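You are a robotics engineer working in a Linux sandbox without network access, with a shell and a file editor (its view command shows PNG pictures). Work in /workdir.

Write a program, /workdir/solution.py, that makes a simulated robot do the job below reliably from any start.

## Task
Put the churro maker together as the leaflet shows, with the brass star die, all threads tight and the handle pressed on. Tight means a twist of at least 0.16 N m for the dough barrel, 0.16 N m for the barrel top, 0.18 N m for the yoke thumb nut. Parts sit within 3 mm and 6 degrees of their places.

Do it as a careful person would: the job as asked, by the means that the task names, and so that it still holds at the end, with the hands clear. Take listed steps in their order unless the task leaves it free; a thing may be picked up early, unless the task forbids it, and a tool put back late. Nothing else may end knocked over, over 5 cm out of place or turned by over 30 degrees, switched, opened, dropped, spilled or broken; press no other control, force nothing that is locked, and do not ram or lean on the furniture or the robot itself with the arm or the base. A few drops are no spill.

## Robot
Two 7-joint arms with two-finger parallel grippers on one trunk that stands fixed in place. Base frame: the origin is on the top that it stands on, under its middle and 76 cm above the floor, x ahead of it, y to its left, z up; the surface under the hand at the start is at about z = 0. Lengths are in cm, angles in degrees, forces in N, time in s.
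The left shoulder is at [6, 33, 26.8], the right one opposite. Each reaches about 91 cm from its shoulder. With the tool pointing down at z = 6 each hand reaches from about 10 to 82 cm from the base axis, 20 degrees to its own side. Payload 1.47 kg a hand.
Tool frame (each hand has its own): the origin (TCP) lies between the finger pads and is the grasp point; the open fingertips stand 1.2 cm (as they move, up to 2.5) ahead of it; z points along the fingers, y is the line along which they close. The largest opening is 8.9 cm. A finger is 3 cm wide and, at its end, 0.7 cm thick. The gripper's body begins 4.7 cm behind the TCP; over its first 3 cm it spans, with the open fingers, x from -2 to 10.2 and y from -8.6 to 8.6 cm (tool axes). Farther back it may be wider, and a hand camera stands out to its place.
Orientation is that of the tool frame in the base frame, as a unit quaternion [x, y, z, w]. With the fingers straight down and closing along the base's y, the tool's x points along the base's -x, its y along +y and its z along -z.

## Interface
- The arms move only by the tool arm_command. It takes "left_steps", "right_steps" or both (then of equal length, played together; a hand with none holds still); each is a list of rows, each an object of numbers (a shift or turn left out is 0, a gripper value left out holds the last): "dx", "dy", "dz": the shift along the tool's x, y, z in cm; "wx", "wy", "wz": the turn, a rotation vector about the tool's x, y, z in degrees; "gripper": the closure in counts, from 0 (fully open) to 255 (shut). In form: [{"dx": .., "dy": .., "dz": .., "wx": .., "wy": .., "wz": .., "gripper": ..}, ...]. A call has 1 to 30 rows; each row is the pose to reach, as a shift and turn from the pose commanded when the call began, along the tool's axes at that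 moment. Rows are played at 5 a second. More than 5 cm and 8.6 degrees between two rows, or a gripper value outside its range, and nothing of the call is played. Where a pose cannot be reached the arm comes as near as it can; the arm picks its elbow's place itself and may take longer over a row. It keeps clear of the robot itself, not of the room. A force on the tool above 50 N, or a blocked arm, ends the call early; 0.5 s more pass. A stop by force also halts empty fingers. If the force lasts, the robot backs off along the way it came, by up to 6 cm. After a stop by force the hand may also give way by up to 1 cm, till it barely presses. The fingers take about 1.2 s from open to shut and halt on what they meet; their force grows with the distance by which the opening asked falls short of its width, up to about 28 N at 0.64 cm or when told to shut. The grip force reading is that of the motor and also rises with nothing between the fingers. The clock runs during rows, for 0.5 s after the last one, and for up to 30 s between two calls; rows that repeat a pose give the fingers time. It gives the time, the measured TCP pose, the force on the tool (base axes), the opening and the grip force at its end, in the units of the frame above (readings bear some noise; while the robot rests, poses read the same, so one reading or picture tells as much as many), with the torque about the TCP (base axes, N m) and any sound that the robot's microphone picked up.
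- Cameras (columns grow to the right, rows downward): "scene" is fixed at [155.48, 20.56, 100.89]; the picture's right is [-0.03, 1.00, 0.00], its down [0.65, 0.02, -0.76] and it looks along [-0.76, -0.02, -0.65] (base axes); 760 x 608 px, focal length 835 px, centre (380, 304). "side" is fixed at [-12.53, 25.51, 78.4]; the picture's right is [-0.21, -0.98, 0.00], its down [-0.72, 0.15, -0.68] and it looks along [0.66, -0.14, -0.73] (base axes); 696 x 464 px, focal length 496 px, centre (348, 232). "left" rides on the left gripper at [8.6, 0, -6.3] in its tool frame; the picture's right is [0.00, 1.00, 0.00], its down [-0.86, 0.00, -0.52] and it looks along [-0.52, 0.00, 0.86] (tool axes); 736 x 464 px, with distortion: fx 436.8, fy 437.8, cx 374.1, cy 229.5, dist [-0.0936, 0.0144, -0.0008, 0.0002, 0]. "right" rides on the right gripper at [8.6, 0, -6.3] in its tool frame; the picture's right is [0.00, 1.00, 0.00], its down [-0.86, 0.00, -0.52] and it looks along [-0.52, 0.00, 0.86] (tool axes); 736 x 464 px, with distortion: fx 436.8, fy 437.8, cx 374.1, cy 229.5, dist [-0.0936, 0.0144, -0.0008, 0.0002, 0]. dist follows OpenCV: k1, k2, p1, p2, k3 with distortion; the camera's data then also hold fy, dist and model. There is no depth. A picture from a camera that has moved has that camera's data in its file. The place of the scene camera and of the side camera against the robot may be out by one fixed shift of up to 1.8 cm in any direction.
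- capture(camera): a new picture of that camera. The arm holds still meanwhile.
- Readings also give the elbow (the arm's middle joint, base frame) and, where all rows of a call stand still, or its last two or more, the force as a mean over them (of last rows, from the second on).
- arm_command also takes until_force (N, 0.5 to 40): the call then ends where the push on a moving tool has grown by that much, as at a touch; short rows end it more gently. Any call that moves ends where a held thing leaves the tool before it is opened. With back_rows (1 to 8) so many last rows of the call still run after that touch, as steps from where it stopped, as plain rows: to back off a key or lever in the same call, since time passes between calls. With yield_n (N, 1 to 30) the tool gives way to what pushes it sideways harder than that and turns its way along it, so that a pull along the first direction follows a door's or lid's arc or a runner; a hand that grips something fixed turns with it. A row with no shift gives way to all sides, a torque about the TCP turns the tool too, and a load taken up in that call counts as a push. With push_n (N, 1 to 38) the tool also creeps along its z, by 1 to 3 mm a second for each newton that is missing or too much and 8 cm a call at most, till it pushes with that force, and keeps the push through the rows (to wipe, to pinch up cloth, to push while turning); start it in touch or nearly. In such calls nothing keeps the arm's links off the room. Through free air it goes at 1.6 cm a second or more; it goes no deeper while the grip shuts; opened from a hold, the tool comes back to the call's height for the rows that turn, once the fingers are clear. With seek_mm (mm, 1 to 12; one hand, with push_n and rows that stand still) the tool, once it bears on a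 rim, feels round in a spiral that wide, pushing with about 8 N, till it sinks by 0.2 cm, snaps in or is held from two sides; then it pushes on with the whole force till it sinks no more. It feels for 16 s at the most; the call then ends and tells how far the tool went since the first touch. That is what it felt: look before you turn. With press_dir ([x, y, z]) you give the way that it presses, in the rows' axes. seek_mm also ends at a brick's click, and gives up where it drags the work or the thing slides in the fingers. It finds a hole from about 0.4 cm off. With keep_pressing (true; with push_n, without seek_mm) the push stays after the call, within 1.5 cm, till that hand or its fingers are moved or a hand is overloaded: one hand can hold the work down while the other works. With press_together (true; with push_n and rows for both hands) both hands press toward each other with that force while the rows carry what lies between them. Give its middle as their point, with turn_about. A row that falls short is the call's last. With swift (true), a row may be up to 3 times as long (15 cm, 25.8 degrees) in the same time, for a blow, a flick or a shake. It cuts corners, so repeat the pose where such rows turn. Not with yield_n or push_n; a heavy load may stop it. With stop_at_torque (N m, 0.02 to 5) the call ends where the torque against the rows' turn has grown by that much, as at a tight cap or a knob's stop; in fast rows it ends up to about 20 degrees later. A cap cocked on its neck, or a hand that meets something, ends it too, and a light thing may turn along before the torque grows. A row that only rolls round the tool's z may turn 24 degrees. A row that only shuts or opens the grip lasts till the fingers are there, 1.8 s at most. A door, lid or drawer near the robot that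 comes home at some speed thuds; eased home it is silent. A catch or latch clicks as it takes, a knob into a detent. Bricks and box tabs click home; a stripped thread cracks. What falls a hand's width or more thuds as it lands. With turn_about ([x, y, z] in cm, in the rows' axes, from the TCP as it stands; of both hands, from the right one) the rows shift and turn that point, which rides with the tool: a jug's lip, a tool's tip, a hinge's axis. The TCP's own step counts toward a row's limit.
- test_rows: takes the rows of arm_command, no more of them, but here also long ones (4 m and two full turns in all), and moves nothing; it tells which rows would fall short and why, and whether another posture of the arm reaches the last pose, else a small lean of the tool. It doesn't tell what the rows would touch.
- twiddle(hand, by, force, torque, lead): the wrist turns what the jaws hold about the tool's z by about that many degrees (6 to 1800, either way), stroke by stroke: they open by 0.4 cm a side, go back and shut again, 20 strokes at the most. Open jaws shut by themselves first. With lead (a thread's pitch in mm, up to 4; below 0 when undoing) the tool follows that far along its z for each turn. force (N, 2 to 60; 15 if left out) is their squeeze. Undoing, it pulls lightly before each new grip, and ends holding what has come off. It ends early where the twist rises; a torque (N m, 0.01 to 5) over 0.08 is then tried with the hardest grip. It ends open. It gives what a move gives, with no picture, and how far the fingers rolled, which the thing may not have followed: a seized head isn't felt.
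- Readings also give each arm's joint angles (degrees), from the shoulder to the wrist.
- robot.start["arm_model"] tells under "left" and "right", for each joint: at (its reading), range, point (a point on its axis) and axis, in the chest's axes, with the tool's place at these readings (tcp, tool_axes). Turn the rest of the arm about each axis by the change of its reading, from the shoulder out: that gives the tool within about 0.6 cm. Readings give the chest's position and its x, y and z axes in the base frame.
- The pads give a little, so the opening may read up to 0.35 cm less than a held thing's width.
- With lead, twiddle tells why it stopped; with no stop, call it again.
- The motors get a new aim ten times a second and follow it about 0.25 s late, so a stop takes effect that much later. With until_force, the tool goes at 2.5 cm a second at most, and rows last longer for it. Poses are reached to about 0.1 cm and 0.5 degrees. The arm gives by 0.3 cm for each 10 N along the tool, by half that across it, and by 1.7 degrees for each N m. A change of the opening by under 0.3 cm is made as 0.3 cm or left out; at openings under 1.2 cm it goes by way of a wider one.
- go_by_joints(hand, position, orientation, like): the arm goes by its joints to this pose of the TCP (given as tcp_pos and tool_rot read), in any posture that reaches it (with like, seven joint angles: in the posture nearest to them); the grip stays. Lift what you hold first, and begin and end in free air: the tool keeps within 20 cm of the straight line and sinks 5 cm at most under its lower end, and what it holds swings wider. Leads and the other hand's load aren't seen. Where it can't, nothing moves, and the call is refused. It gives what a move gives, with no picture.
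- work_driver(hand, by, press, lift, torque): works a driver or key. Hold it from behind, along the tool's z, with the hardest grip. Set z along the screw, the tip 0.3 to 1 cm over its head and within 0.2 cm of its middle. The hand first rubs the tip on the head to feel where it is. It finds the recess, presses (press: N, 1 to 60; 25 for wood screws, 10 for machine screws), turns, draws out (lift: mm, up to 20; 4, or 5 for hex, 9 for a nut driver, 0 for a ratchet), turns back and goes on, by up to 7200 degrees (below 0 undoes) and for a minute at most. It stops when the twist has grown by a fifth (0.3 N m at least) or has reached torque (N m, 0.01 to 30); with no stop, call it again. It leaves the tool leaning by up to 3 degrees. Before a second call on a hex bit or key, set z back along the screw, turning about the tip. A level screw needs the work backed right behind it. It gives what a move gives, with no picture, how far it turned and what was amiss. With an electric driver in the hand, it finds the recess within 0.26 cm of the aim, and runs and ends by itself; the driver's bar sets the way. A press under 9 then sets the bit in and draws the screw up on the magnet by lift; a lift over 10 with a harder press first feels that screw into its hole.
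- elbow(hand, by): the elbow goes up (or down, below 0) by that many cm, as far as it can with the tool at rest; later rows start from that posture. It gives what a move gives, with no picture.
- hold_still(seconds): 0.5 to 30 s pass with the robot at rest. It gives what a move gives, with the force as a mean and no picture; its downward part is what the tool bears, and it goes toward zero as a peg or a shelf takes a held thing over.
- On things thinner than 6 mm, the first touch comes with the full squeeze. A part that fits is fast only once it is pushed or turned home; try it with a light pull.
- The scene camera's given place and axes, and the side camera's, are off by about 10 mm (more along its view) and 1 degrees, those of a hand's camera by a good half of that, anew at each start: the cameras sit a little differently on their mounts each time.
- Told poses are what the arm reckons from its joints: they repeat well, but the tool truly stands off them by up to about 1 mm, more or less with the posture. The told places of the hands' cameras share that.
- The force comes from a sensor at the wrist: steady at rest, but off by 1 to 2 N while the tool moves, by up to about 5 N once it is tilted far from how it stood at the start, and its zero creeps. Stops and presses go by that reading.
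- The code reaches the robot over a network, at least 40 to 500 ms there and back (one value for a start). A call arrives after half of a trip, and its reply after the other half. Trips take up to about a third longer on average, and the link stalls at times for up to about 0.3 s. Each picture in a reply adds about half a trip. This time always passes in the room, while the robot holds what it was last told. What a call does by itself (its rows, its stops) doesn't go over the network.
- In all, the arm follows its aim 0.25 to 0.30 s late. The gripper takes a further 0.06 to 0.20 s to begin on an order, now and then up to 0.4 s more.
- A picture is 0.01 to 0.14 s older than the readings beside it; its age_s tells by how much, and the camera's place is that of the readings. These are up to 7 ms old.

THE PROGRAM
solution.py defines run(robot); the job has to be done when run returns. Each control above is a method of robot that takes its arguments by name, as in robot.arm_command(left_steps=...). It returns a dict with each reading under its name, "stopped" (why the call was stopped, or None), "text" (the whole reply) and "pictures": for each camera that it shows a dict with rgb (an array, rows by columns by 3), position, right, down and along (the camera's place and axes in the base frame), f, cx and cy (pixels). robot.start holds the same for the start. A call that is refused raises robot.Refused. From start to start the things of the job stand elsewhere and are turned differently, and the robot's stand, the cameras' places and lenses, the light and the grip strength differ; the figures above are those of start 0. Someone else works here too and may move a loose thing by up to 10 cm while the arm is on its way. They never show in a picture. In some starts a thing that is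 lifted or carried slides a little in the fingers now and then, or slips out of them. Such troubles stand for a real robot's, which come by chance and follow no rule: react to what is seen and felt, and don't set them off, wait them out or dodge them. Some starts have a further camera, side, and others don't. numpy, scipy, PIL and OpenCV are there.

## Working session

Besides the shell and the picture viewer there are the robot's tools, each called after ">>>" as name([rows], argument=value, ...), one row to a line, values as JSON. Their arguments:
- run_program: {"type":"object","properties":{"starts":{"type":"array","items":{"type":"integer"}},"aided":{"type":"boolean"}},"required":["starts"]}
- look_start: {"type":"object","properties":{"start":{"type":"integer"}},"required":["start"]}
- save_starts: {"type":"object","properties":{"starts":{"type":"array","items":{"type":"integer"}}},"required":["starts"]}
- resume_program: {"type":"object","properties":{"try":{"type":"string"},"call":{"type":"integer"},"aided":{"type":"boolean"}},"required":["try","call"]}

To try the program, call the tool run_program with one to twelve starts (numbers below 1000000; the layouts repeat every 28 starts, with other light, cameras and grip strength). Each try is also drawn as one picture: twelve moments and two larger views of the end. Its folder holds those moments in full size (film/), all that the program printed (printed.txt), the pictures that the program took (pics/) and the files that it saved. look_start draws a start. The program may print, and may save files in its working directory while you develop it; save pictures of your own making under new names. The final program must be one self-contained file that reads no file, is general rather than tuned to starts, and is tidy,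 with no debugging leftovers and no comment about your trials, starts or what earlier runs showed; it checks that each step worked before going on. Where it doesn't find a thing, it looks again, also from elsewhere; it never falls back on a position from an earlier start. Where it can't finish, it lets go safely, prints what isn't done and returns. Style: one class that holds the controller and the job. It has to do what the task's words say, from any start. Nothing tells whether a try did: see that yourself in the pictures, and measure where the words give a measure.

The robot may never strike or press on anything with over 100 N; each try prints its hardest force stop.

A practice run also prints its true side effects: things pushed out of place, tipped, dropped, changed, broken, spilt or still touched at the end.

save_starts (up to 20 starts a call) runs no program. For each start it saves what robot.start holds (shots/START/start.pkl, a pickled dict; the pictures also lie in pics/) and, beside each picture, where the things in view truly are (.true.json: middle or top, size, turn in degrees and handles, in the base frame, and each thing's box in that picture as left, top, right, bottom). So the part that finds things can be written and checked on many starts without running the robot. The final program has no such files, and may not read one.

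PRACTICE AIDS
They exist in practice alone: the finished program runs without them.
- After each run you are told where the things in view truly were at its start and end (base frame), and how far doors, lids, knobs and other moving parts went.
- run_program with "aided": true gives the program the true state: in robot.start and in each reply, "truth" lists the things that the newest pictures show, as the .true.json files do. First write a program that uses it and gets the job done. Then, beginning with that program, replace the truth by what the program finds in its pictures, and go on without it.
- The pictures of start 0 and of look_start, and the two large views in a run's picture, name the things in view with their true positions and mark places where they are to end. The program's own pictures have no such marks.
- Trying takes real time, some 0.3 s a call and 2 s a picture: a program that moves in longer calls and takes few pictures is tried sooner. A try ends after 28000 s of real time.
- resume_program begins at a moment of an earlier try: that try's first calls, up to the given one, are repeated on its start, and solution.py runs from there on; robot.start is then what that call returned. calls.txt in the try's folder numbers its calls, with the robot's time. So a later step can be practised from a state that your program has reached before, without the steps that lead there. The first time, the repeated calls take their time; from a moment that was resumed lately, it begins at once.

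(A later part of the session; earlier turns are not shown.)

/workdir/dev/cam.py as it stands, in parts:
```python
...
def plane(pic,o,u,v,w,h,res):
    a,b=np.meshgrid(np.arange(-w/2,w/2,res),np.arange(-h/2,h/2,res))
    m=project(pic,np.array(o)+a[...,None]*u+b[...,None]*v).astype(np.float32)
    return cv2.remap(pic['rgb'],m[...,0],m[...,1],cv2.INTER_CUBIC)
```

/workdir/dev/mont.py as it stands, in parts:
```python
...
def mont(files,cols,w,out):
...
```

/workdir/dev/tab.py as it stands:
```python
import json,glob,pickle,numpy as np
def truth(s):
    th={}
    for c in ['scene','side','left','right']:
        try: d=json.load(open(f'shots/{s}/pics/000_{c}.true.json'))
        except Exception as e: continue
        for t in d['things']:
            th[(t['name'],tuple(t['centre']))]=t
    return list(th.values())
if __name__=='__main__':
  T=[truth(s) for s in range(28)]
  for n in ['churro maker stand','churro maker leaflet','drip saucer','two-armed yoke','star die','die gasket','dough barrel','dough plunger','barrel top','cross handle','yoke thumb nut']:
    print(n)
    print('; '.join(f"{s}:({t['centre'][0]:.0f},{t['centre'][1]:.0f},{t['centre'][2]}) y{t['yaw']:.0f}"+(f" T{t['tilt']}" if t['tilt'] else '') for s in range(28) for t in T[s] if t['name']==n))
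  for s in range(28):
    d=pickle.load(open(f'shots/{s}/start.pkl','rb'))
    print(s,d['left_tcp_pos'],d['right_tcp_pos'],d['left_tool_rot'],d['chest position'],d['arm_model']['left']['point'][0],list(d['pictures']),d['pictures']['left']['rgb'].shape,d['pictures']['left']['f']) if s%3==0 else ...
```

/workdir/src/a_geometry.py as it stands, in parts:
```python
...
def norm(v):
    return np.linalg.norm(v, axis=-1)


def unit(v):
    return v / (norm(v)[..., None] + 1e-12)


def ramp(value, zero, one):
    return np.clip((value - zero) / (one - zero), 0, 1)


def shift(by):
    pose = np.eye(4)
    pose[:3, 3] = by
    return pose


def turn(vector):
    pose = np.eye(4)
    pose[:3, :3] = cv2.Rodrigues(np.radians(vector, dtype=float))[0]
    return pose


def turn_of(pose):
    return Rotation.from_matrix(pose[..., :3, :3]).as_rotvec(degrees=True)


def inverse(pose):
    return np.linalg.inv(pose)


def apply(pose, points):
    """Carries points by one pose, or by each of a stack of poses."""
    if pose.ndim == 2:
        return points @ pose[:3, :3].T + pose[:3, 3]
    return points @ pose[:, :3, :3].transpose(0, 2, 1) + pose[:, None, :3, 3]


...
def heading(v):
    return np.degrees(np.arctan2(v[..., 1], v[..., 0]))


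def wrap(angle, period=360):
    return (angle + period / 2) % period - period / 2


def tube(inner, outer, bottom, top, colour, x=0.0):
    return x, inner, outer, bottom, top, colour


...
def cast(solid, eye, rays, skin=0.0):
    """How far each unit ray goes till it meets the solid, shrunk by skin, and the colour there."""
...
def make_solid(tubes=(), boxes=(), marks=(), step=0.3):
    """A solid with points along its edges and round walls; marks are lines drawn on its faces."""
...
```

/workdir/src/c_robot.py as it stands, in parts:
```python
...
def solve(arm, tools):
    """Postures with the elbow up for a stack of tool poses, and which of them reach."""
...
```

View /workdir/v/a.png

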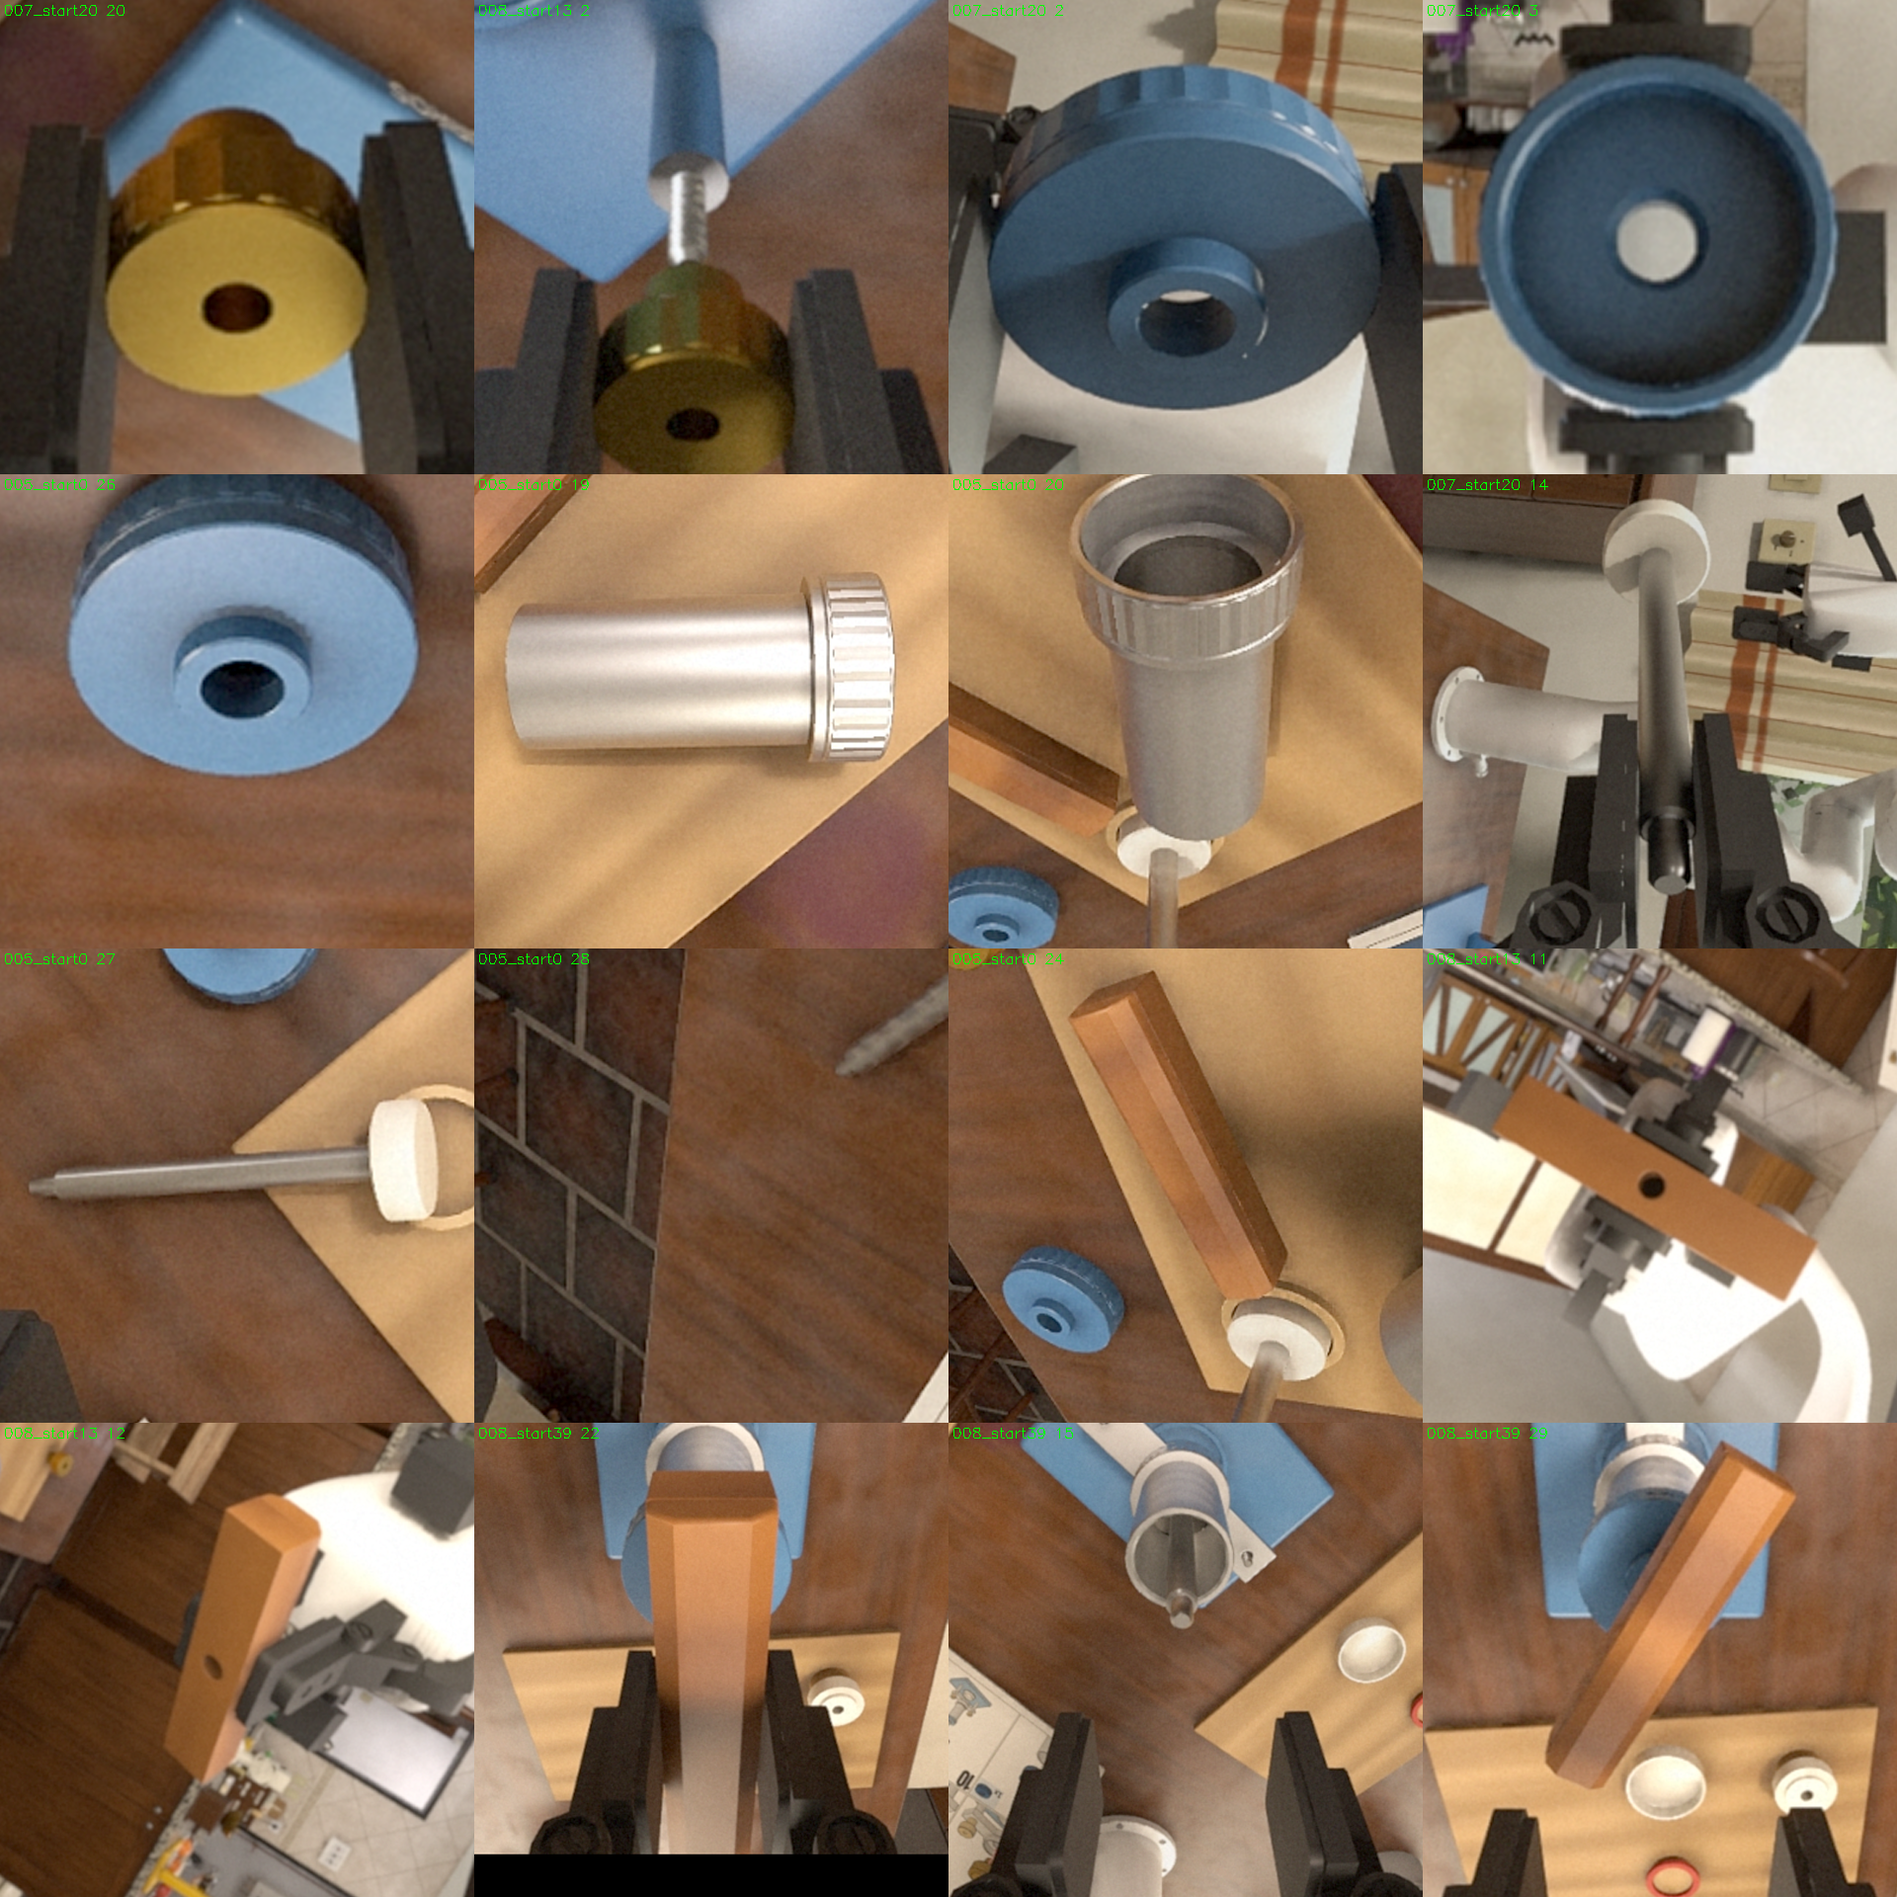

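```bash
cd /workdir && cat > src/b_things.py <<'E'

# ---------------------------------------------------------------- the things

STUD_X = 6.2
BOARD_TOP = 0.9

STAND = make_solid(
    [tube(3.03, 3.34, 1.8, 2.05, BLUE)]
    + [t for x in (-STUD_X, STUD_X) for t in (tube(0, 0.7, 1.8, 6.6, BLUE, x), tube(0, 0.3, 6.6, 8.6, STEEL, x))],
    [box((-9.42, 9.42), (-6.92, 6.92), (0.08, 1.72), BLUE)], step=0.4)
SAUCER = make_solid([tube(0, 2.9, 0, 0.25, WHITE), tube(2.72, 2.9, 0.25, 1.5, WHITE)])
YOKE = make_solid(
    [tube(1.23, 2.9, 0, 1.0, STEEL), tube(2.3, 2.5, 1.0, 1.8, STEEL)]
    + [tube(0, 0.35, -0.03, 1.03, DARK, x) for x in (-STUD_X, STUD_X)],
    [box(x, (-1.4, 1.4), (0, 1.0), STEEL) for x in ((-7.6, -2.4), (2.4, 7.6))])
NUT = make_solid([tube(0.33, 0.68, 0, 1.0, BRASS), tube(0.33, 1.27, 1.0, 2.2, BRASS)], step=0.15)
STAR_DIE, PLAIN_DIE = (
    make_solid([tube(0.5, 0.8, 0, 1.45, colour), tube(0.5, 2.2, 1.45, 2.73, colour),
                tube(0.5, 1.58, 2.73, 3.1, colour)], step=0.25) for colour in (BRASS, WHITE))
GASKET = make_solid([tube(1.65, 2.2, 0, 0.42, RED)], step=0.25)
BARREL = make_solid([tube(2.55, 2.85, 0, 1.6, STEEL), tube(2.05, 2.85, 1.6, 2.0, STEEL),
                     tube(2.05, 2.35, 2.0, 11, STEEL)])
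PLUNGER = make_solid([tube(0, 1.95, 0, 1.6, WHITE), tube(0, 0.6, 1.6, 13.4, STEEL),
                      tube(0, 0.4, 13.4, 14.5, STEEL)], step=0.25)
TOP = make_solid([tube(2.4, 2.75, 0, 1.1, BLUE), tube(0.65, 2.75, 1.1, 1.6, BLUE),
                  tube(0.65, 1.05, 1.6, 2.2, BLUE)], step=0.25)
HANDLE = make_solid(boxes=[box((-5.5, 5.5), (-1.1, 1.1), (0, 1.7), ORANGE),
                           box((-5.5, 5.5), (-0.65, 0.65), (1.0, 2.2), ORANGE)])
BOARD = make_solid(boxes=[box((-10, 10), (-16.5, 16.5), (0, BOARD_TOP), WOOD)], step=1.0)

E
cat > src/d_vision.py <<'E'

# ---------------------------------------------------------------- seeing

DIRECTIONS = 8


def make_view(picture, mount=None, fingers=()):
    """A picture ready for use; mount is the shared correction to a hand camera's told place."""
    told = np.eye(4)
    told[:3] = np.c_[picture["right"], picture["down"], picture["along"], picture["position"]]
    image = cv2.GaussianBlur(np.asarray(picture["rgb"], np.float32), (0, 0), 0.7)
    dist = picture.get("dist")
    return Record(image=image, size=np.array(image.shape[1::-1]), told=told, fingers=list(fingers), maps={},
                  mount=np.eye(4) if mount is None else mount,
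                  focal=np.array([picture["f"], picture.get("fy") or picture["f"]]),
                  middle=np.array([picture["cx"], picture["cy"]]), dist=np.zeros(5) if dist is None else dist)


def eye_of(view):
    return view.told @ view.mount


def project(view, points):
    """Pixels of points in the base frame; those far outside the picture land far outside, too."""
    eye = eye_of(view)
    local = (points - eye[:3, 3]) @ eye[:3, :3]
    x, y = np.clip(local[..., :2] / np.maximum(local[..., 2:], 1e-3), -1.4, 1.4).T
    k1, k2, p1, p2, k3 = view.dist
    r2 = x * x + y * y
    gain = 1 + r2 * (k1 + r2 * (k2 + r2 * k3)) + 2 * (p1 * y + p2 * x)
    return np.array([x * gain + p2 * r2, y * gain + p1 * r2]).T * view.focal + view.middle


def in_picture(view, pixels, border=4):
    return ((pixels > border) & (pixels < view.size - 1 - border)).all(-1)


def hidden(eye, points, screens):
    """Which points lie behind any of the (solid, pose) pairs."""
    behind = np.zeros(len(points), bool)
    for solid, pose in screens:
        reach, _ = cast(solid, (eye - pose[:3, 3]) @ pose[:3, :3], unit(points - eye) @ pose[:3, :3], 0.02)
        behind |= reach < norm(points - eye)
    return behind


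def sees(view, points, border=4):
    return in_picture(view, project(view, points), border) & ~hidden(eye_of(view)[:3, 3], points, view.fingers)


def colour_maps(view):
    """For each of the models' colours, how well each pixel matches it (0 to 255)."""
    if "colours" not in view.maps:
        hue, sat, value = cv2.split(cv2.cvtColor(cv2.blur(view.image, (3, 3)) / 255, cv2.COLOR_RGB2HSV))
        hue = wrap(hue)
        view.maps["colours"] = (255 * np.array([
            ramp(abs(hue + 150), 45, 25) * ramp(sat, 0.05, 0.2) * ramp(value, 0.05, 0.15),
            ramp(abs(hue), 13, 8) * ramp(sat, 0.4, 0.6) * ramp(value, 0.2, 0.35),
            ramp(hue, 33, 39) * ramp(hue, 100, 70) * ramp(sat, 0.45, 0.75),
            ramp(sat, 0.42, 0.28) * ramp(value, 0.35, 0.6),
            ramp(sat, 0.45, 0.25) * ramp(value, 0.1, 0.3),
            ramp(abs(hue - 22), 11, 6) * ramp(sat, 0.3, 0.5) * ramp(value, 0.3, 0.55),
            ramp(abs(hue - 33), 11, 6) * ramp(sat, 0.25, 0.4) * ramp(value, 0.3, 0.5),
            ramp(value, 0.5, 0.2)])).astype(np.uint8)
    return view.maps["colours"]


def search_maps(view, level):
    """Edge strength by direction, then the colour maps, all shrunk by the factor level."""
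    if "edges" not in view.maps:
        gx, gy = (cv2.Sobel(view.image, -1, *order, scale=1 / 8) for order in ((1, 0), (0, 1)))
        xx, yy, xy = (cv2.blur(np.einsum("ijk,ijk->ij", a, b), (3, 3)) for a, b in ((gx, gx), (gy, gy), (gx, gy)))
        size = np.hypot(xx - yy, 2 * xy) + 1e-6
        strength = np.sqrt(size)
        strength = np.maximum(strength - 0.8 * cv2.blur(strength, (7, 7)), 0) / (view.image.max(2) + 40)
        strength = 255 * strength / (strength + 0.015)
        view.maps["edges"] = np.array([
            strength * np.maximum(((xx - yy) * np.cos(a) + 2 * xy * np.sin(a)) / size, 0) ** 2
            for a in np.arange(DIRECTIONS, dtype=np.float32) * 2 * np.pi / DIRECTIONS]).astype(np.uint8)
    if level not in view.maps:
        spread = np.ones((level | 1, level | 1), np.uint8)
        layers = [cv2.dilate(m, spread) for m in view.maps["edges"]] + list(colour_maps(view))
        view.maps[level] = np.array([cv2.blur(m, spread.shape)[::level, ::level] for m in layers])
    return view.maps[level]


def trace(solid, pose, view, screens=(), most=400):
    """The solid's edges as the view shows them: points, pixels and the directions across them."""
    eye = eye_of(view)[:3, 3]
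    local = (eye - pose[:3, 3]) @ pose[:3, :3]
    x, radius, z = solid.walls.T
    bearing = np.arctan2(local[1], local[0] - x)
    half = np.arccos(np.minimum(radius / (np.hypot(local[0] - x, local[1]) + 1e-9), 1))
    edges = np.vstack([solid.edges] + [
        np.array([x + radius * np.cos(a), radius * np.sin(a), z, 0 * z, 0 * z, 1 + 0 * z]).T[half > 0]
        for a in (bearing - half, bearing + half)])
    edges = edges[~hidden(local, edges[:, :3], [(solid, np.eye(4))])]
    edges = edges[::len(edges) // most + 1]
    points, along = apply(pose, edges[:, :3]), edges[:, 3:] @ pose[:3, :3].T
    pixels = project(view, points)
    shown = in_picture(view, pixels) & ~hidden(eye, points, view.fingers + list(screens))
    points, along, pixels = points[shown], along[shown], pixels[shown]
    tangent = unit(project(view, points + 0.01 * along) - pixels)
    across = np.cross(unit(points - eye), along)
    return Record(points=points, pixels=pixels, normal=tangent[:, ::-1] * [-1, 1], across=unit(across),
                  weight=norm(across), share=shown.sum() / max(len(shown), 1))


def flanks(solid, pose, view, edges, by):
    """Pixels to both sides of the edges, the model's colour there, and whether they lie on it."""
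    eye = eye_of(view)[:3, 3]
    sides = np.array([-by, by])[:, None, None]
    rays = unit(unit(edges.points - eye) + sides / view.focal[0] * edges.across).reshape(-1, 3)
    reach, colour = cast(solid, (eye - pose[:3, 3]) @ pose[:3, :3], rays @ pose[:3, :3])
    on, colour = np.isfinite(reach).reshape(2, -1), colour.reshape(2, -1)
    return edges.pixels + sides * edges.normal, np.where(on, colour, colour[::-1]), on


def nearest_edges(view, edges, reach):
    """How many pixels across each model edge the picture has one, and how clear that is."""
    steps = np.arange(-reach - 1, reach + 1.01, 0.5)
    line = edges.pixels[:, None] + steps[:, None] * edges.normal[:, None]
    aside = 1.5 * edges.normal[:, None, ::-1] * [1, -1]
    strips = [cv2.remap(view.image, (line + k * aside).astype(np.float32), None, cv2.INTER_LINEAR,
                        borderMode=cv2.BORDER_REPLICATE) for k in (-1, 0, 1)]
    mean = sum(strips) / 3
    rise = norm(mean[:, 2:] - mean[:, :-2])
    before, peak, after = rise[:, :-2], rise[:, 1:-1], rise[:, 2:]
    askew = norm(strips[2] - strips[0])[:, 2:-2] / 3
    contrast = np.maximum(peak - 1.5 * askew, 0) / (mean[:, 2:-2].max(2) + 40)
    clear = (peak > before) * (peak >= after) * contrast ** 2 / (contrast ** 2 + 0.03 ** 2)
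    liking = clear * contrast ** 0.25 * np.exp(-(steps[2:-2] / reach) ** 2)
    best = np.arange(len(line)), liking.argmax(1)
    bend = np.minimum(before[best] - 2 * peak[best] + after[best], -1e-6)
    return steps[2:-2][best[1]] + np.clip((before[best] - after[best]) / bend / 4, -0.5, 0.5), clear[best]


def edge_equations(solid, pose, view, reach, screens=()):
    """Weighted equations that draw the model's edges onto the picture's.

    The columns are: shift and turn of the solid about its centre (base axes), shift and turn of the
    camera (its own axes), and the miss.
    """
    edges = trace(solid, pose, view, screens, 150 if reach > 2 else 400)
    if len(edges.points) < 8:
        return np.zeros((0, 13))
    miss, clear = nearest_edges(view, edges, reach)
    gain = ((project(view, edges.points + 0.01 * edges.across) - edges.pixels) * edges.normal).sum(1) / 0.01
    rate, eye = edges.across * gain[:, None], eye_of(view)
    weight = np.sqrt(edges.weight * clear / (1 + (miss / max(0.6, reach / 3)) ** 2)) / max(1.5, reach)
    return weight[:, None] * np.c_[
        rate, np.radians(np.cross(edges.points - apply(pose, solid.centre), rate)),
        -rate @ eye[:3, :3], -np.radians(np.cross(edges.points - eye[:3, 3], rate)) @ eye[:3, :3], miss]


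def refine(solid, pose, views, slack, reaches=(8, 5, 3, 2, 2), screens=(), prior=None, axes=None, mount=None):
    """Fits a pose to the views' edges, and with it a camera's mount if one is given.

    slack tells how far the pose may stray from prior: three shifts and three turns, along axes.
    """
    prior = pose if prior is None else prior
    hold = np.diag(1 / np.r_[slack, np.full(6, 1e-4 if mount is None else 0.5)])
    hold[:6, :6] = hold[:6, :6] @ np.kron(np.eye(2), np.eye(3) if axes is None else axes.T)
    for reach in reaches:
        centre = apply(pose, solid.centre)
        strayed = np.r_[centre - apply(prior, solid.centre), turn_of(pose @ inverse(prior)),
                        np.zeros(6) if mount is None else np.r_[mount[:3, 3], turn_of(mount)]]
        rows = [np.c_[hold, -hold @ strayed]]
        for view in views:
            rows.append(edge_equations(solid, pose, view, reach, screens))
            rows[-1][:, 6:12] *= view.mount is mount
        rows = np.vstack(rows)
        change = np.linalg.solve(rows[:, :12].T @ rows[:, :12], rows[:, :12].T @ rows[:, 12])
        pose = shift(centre + change[:3]) @ turn(change[3:6]) @ shift(-centre) @ pose
        if mount is not None:
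            mount[:] = mount @ shift(change[6:9]) @ turn(change[9:])
    return pose


def agreement(solid, pose, view, screens=(), blur=1.0):
    """How much of the solid the view shows, and how well its edges and its colours agree there."""
    edges = trace(solid, pose, view, screens, 200)
    if len(edges.points) < 8:
        return 0.0, 0.0, 0.0
    miss, clear = nearest_edges(view, edges, 2 * blur)
    pixels, colour, on = flanks(solid, pose, view, edges, 2.5)
    column, row = np.rint(pixels).astype(int).transpose(2, 0, 1)
    match = colour_maps(view)[colour, row, column] / 255
    rim = on[0] != on[1]
    shape = np.average(clear * np.exp(-0.5 * (miss / blur) ** 2), weights=edges.weight * (1 + 2 * rim) + 1e-9)
    tint = (match * on).sum() / max(on.sum(), 1) - 0.5 * (match * ~on * rim).sum() / max(rim.sum(), 1)
    return edges.share, shape, tint


def score(solid, pose, views, screens=(), blur=1.0):
    """How sure it is, from 0 to 1, that the views show the solid in this pose."""
    share, shape, tint = np.array([agreement(solid, pose, view, screens, blur) for view in views]).T
    return (share * shape * (0.3 + 0.7 * ramp(tint, 0, 0.5))).sum() / max(share.sum(), 0.3)


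def scan(solid, pose, view, reach):
    """Slides the solid level by up to reach cm: the best match, and the pose that gives it."""
    centre = apply(pose, solid.centre)
    pixel, *beside = project(view, centre + np.array([0 * X, X, Y]))
    slope = (np.array(beside) - pixel).T
    scale = np.linalg.norm(slope, 2)
    level = int(np.clip(round(scale * max(0.12, solid.radius / 25)), 1, 8))
    edges = trace(solid, pose, view, most=90)
    if edges.share < 0.3:
        return 0.0, pose
    pixels, colour, on = flanks(solid, pose, view, edges, 1.5 + level)
    rim = on[0] != on[1]
    direction = np.rint(heading(edges.normal) * DIRECTIONS / 180).astype(int) % DIRECTIONS
    shape = edges.weight * (1 + 2 * rim)
    tint = on / max(on.sum(), 1) - 0.7 * ~on * rim / max(rim.sum(), 1)
    weights = np.r_[0.7 * shape / shape.sum(), 0.3 * tint.ravel()].astype(np.float32)
    layers = np.r_[direction, DIRECTIONS + colour.ravel()][weights != 0]
    cells = np.rint(np.vstack([edges.pixels, *pixels]) / level).astype(int)[weights != 0]
    span = int(reach * scale / level) + 1
    maps = search_maps(view, level)
    low, high = cells.min(0) - span, cells.max(0) + span + 1
    before, after = np.maximum(-low, 0), np.maximum(high - maps.shape[:0:-1], 0)
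    patch = np.pad(maps[:, low[1] + before[1]:high[1], low[0] + before[0]:high[0]],
                   [(0, 0), (before[1], after[1]), (before[0], after[0])], constant_values=40)
    column, row = (cells - cells.min(0)).T
    windows = sliding_window_view(patch, (2 * span + 1,) * 2, axis=(1, 2))[layers, row, column]
    match = np.einsum("i,ijk->jk", weights[weights != 0], windows) / 255
    offset = (np.array(np.unravel_index(match.argmax(), match.shape))[::-1] - span) * level
    return match.max(), shift(np.r_[np.linalg.lstsq(slope, offset)[0], 0]) @ pose

E
python3 - <<'E'
import pickle,sys,json; sys.path.insert(0,'/workdir/dev')
import os; os.chdir('/workdir')
from tab import truth; from mont import mont; import cv2,numpy as np
ims=[]
for s,c in[(0,'side'),(7,'scene'),(16,'scene'),(12,'scene'),(22,'scene'),(25,'scene'),(26,'scene'),(19,'scene')]+[(s,'side') for s in range(1,28)]:
    d=pickle.load(open(f'shots/{s}/start.pkl','rb'))
    if c in d['pictures'] and len(ims)<12: ims.append(np.ascontiguousarray(d['pictures'][c]['rgb'][...,::-1])); cv2.putText(ims[-1],f'{s} {c}',(5,25),0,1,(0,255,0),2)
mont(ims,4,480,'v/a.png')
print([t for t in truth(0) if 'leaflet' in t['name'] or 'board' in t['name'] or 'barrel' in t['name']])
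E
```

```text
[{'name': 'dough barrel', 'centre': [65.5, 28.2, 3.6], 'size': [5.8, 5.8, 11.0], 'yaw': 91.0, 'tilt': 94, 'foot_top_z': [0.4, 6.8], 'box': [625, 306, 740, 362]}, {'name': 'barrel top', 'centre': [75.1, 46.6, 1.1], 'size': [5.6, 5.6, 2.2], 'yaw': -29.0, 'tilt': 0, 'foot_top_z': [0.0, 2.2], 'box': [743, 350, 757, 381]}, {'name': 'churro maker leaflet', 'centre': [35.4, 43.4, 13.3], 'size': [42.0, 19.3, 26.5], 'yaw': 42.0, 'tilt': 0, 'foot_top_z': [0.0, 26.5]}, {'name': 'churro die board', 'centre': [27.2, -2.4, 1.2], 'size': [20.0, 33.0, 2.4], 'yaw': 39.0, 'tilt': 0, 'foot_top_z': [0.0, 2.4], 'box': [198, -20, 599, 161]}, {'name': 'churro barrel board', 'centre': [69.8, 27.9, 0.7], 'size': [20.0, 33.0, 1.4], 'yaw': 39.0, 'tilt': 0, 'foot_top_z': [0.0, 1.4], 'box': [504, 213, 759, 407]}]
```

View /workdir/v/a.png

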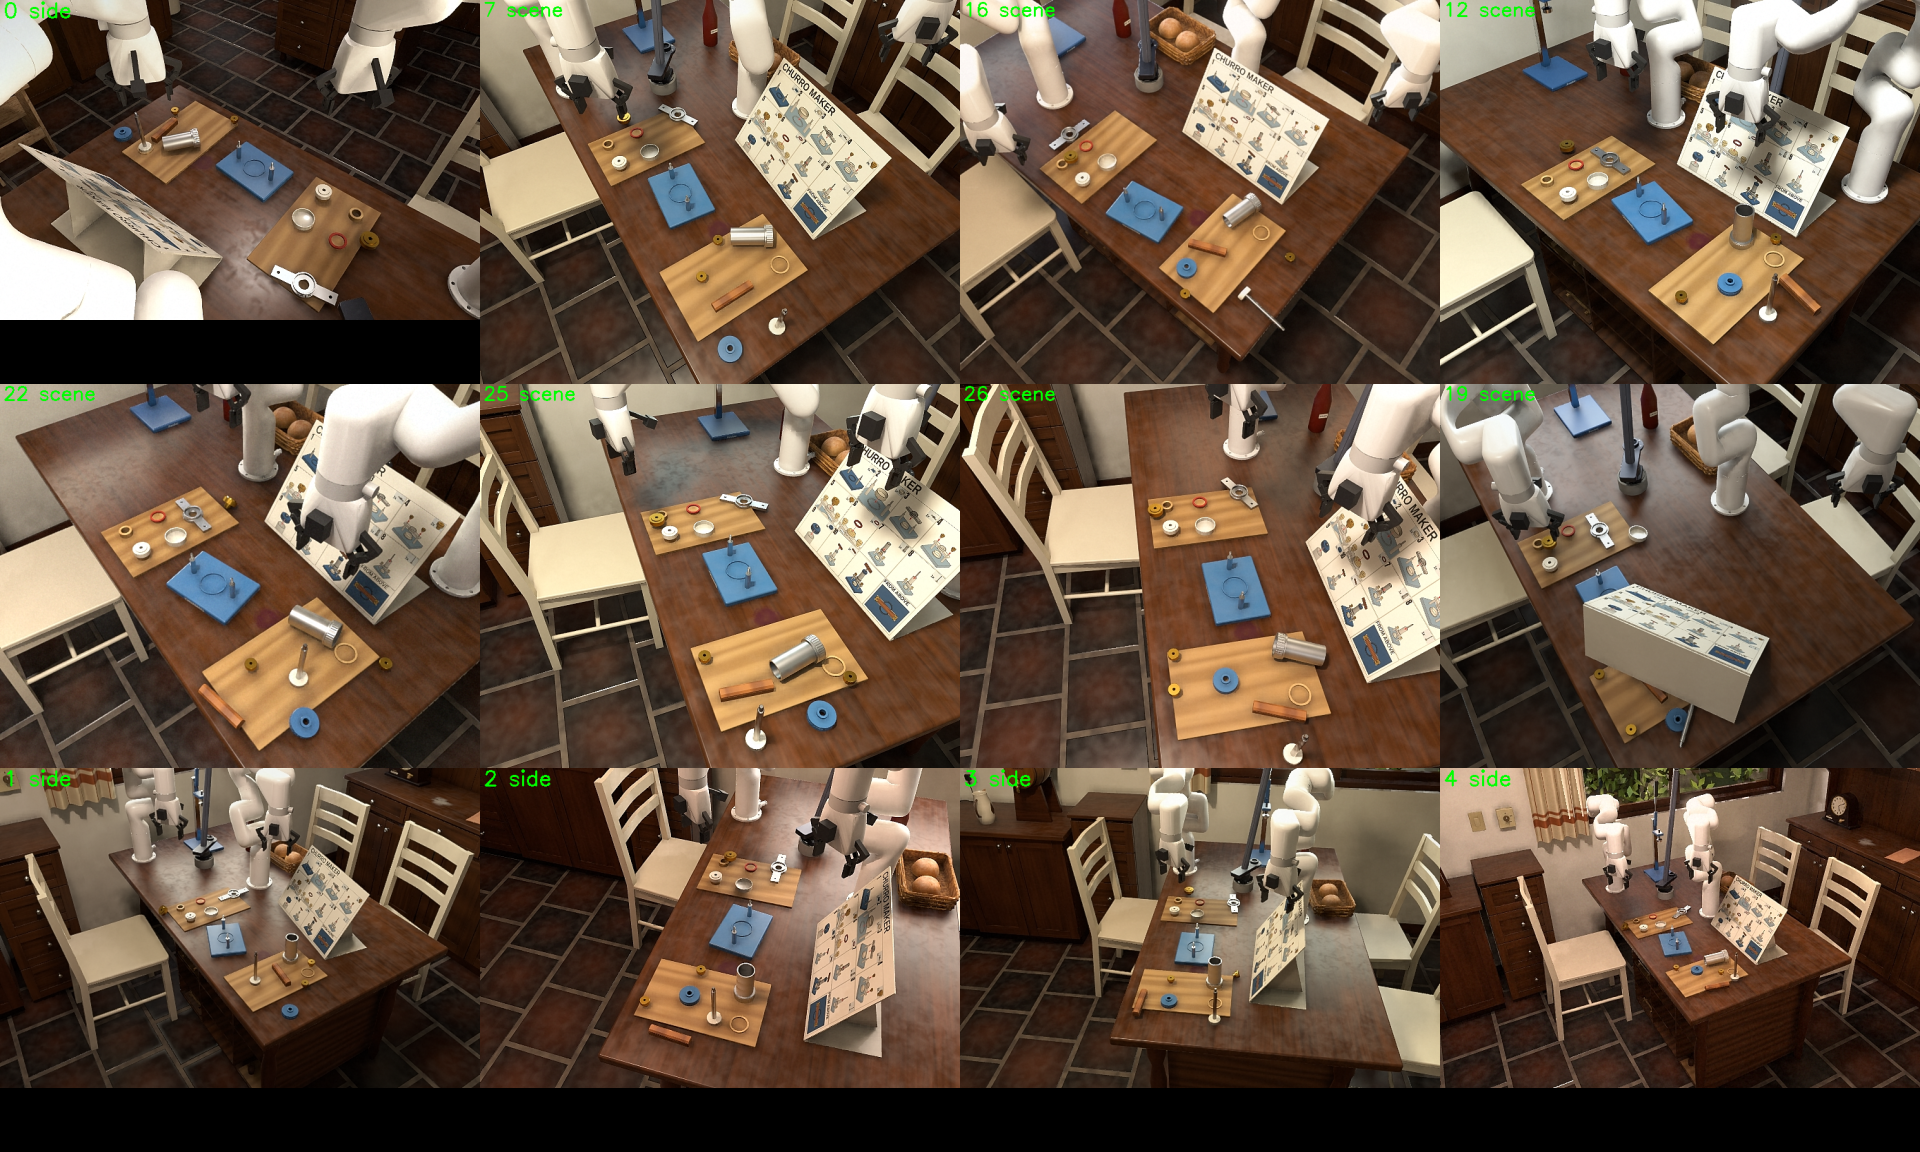

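```bash
cd /workdir && cat > dev/build.sh <<'E'
#!/bin/bash
# build.sh [extra dev files...] -> solution.py ; always also writes dev/sol.py (pure program, importable)
cd /workdir; cat src/[a-z]_*.py > dev/sol.py; cat dev/sol.py "$@" > solution.py; python3 -c "import ast;ast.parse(open('solution.py').read())"; wc -l solution.py
E
chmod +x dev/build.sh; cat > dev/u.py <<'E'
import os,sys; os.chdir('/workdir'); sys.path.insert(0,'/workdir/dev')
os.environ.setdefault('OMP_NUM_THREADS','1'); os.environ.setdefault('OPENBLAS_NUM_THREADS','1')
import glob
_src=''.join(open(f).read() for f in sorted(glob.glob('src/[a-z]_*.py')))
if not os.path.exists('dev/sol.py') or open('dev/sol.py').read()!=_src: open('dev/sol.py','w').write(_src)
import sol; from sol import *
import pickle,json,time
from tab import truth; from mont import mont
cv2.setNumThreads(1)
np.set_printoptions(precision=2,suppress=True,linewidth=190)
def start(s): return pickle.load(open(f'shots/{s}/start.pkl','rb'))
def bgr(v): return np.ascontiguousarray(v.image[...,::-1].astype(np.uint8))
def dots(im,uv,c=(0,255,0),r=14):
    for a in uv: cv2.circle(im,(int(a[0]*16),int(a[1]*16)),r,c,-1,cv2.LINE_AA,4)
    return im
def zoom(v,solid,pose,text='',screens=(),W=400,pad=12):
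    uv=trace(solid,pose,v,screens).pixels; al=project(v,apply(pose,solid.cloud)).clip(0,v.size)
    c=(al.min(0)+al.max(0))/2; S=W/2/((al.max(0)-al.min(0)).max()/2+pad)
    im=cv2.warpAffine(bgr(v),np.array([[S,0,W/2-S*c[0]],[0,S,W/2-S*c[1]]]),(W,W),flags=cv2.INTER_CUBIC)
    dots(im,(uv-c)*S+W/2); cv2.putText(im,text,(3,16),0,.55,(0,0,0),3); cv2.putText(im,text,(3,16),0,.55,(0,255,255)); return im
E
cat > /tmp/t.py <<'E'
import sys; sys.path.insert(0,'/workdir/dev')
from u import *; from cam import plane
ims=[]
for s in (7,16):
    d=start(s); t=[t for t in truth(s) if 'leaflet' in t['name']][0]; T=shift(t['centre'])@turn(t['yaw']*Z)@turn(55*X)
    im=plane(d['pictures']['scene'],T[:3,3],T[:3,0],-T[:3,1],60,50,.1)[...,::-1].copy()
    for k in range(0,600,50): cv2.line(im,(k,0),(k,10),(0,255,0)); cv2.line(im,(0,k),(10,k),(0,255,0))
    ims.append(im)
for s,c in [(2,'side'),(3,'side'),(1,'side'),(4,'side')]:
    v=make_view(start(s)['pictures'][c]); im=bgr(v); P=np.array([[0,0,z] for z in range(0,80,10)],float); uv=project(v,P)
    cc=project(v,np.array([[0,0,30.]]))[0]; S=2.2
    im=cv2.warpAffine(im,np.array([[S,0,300-S*cc[0]],[0,S,250-S*cc[1]]]),(600,500),flags=cv2.INTER_CUBIC); dots(im,(uv-cc)*S+[300,250],r=40); dots(im,(project(v,P+[10,0,0])-cc)*S+[300,250],(0,0,255),r=40); ims.append(im)
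    print(s,{k:p['position'] for k,p in start(s)['pictures'].items()})
mont(ims,3,600,'v/a.png')
E
python3 /tmp/t.py
```

```text
2 {'scene': array([139.87,  31.86, 100.63]), 'right': array([41.08, -0.74, 33.6 ]), 'left': array([27.86, 39.84, 43.17]), 'side': array([103.22,  90.66, 100.97])}
3 {'scene': array([118.3 ,  40.19,  67.43]), 'right': array([40.88,  2.16, 34.28]), 'left': array([36.53, 46.19, 38.47]), 'side': array([150.29, 106.92, 108.53])}
1 {'scene': array([147.79,  43.37, 102.6 ]), 'right': array([30.2 ,  5.87, 41.68]), 'left': array([24.9 , 49.76, 41.15]), 'side': array([179.39,  94.55, 114.96])}
4 {'scene': array([138.05,  84.57,  81.89]), 'right': array([37.74,  0.55, 35.51]), 'left': array([26.14, 40.61, 42.46]), 'side': array([204.33, 123.48, 128.7 ])}
```

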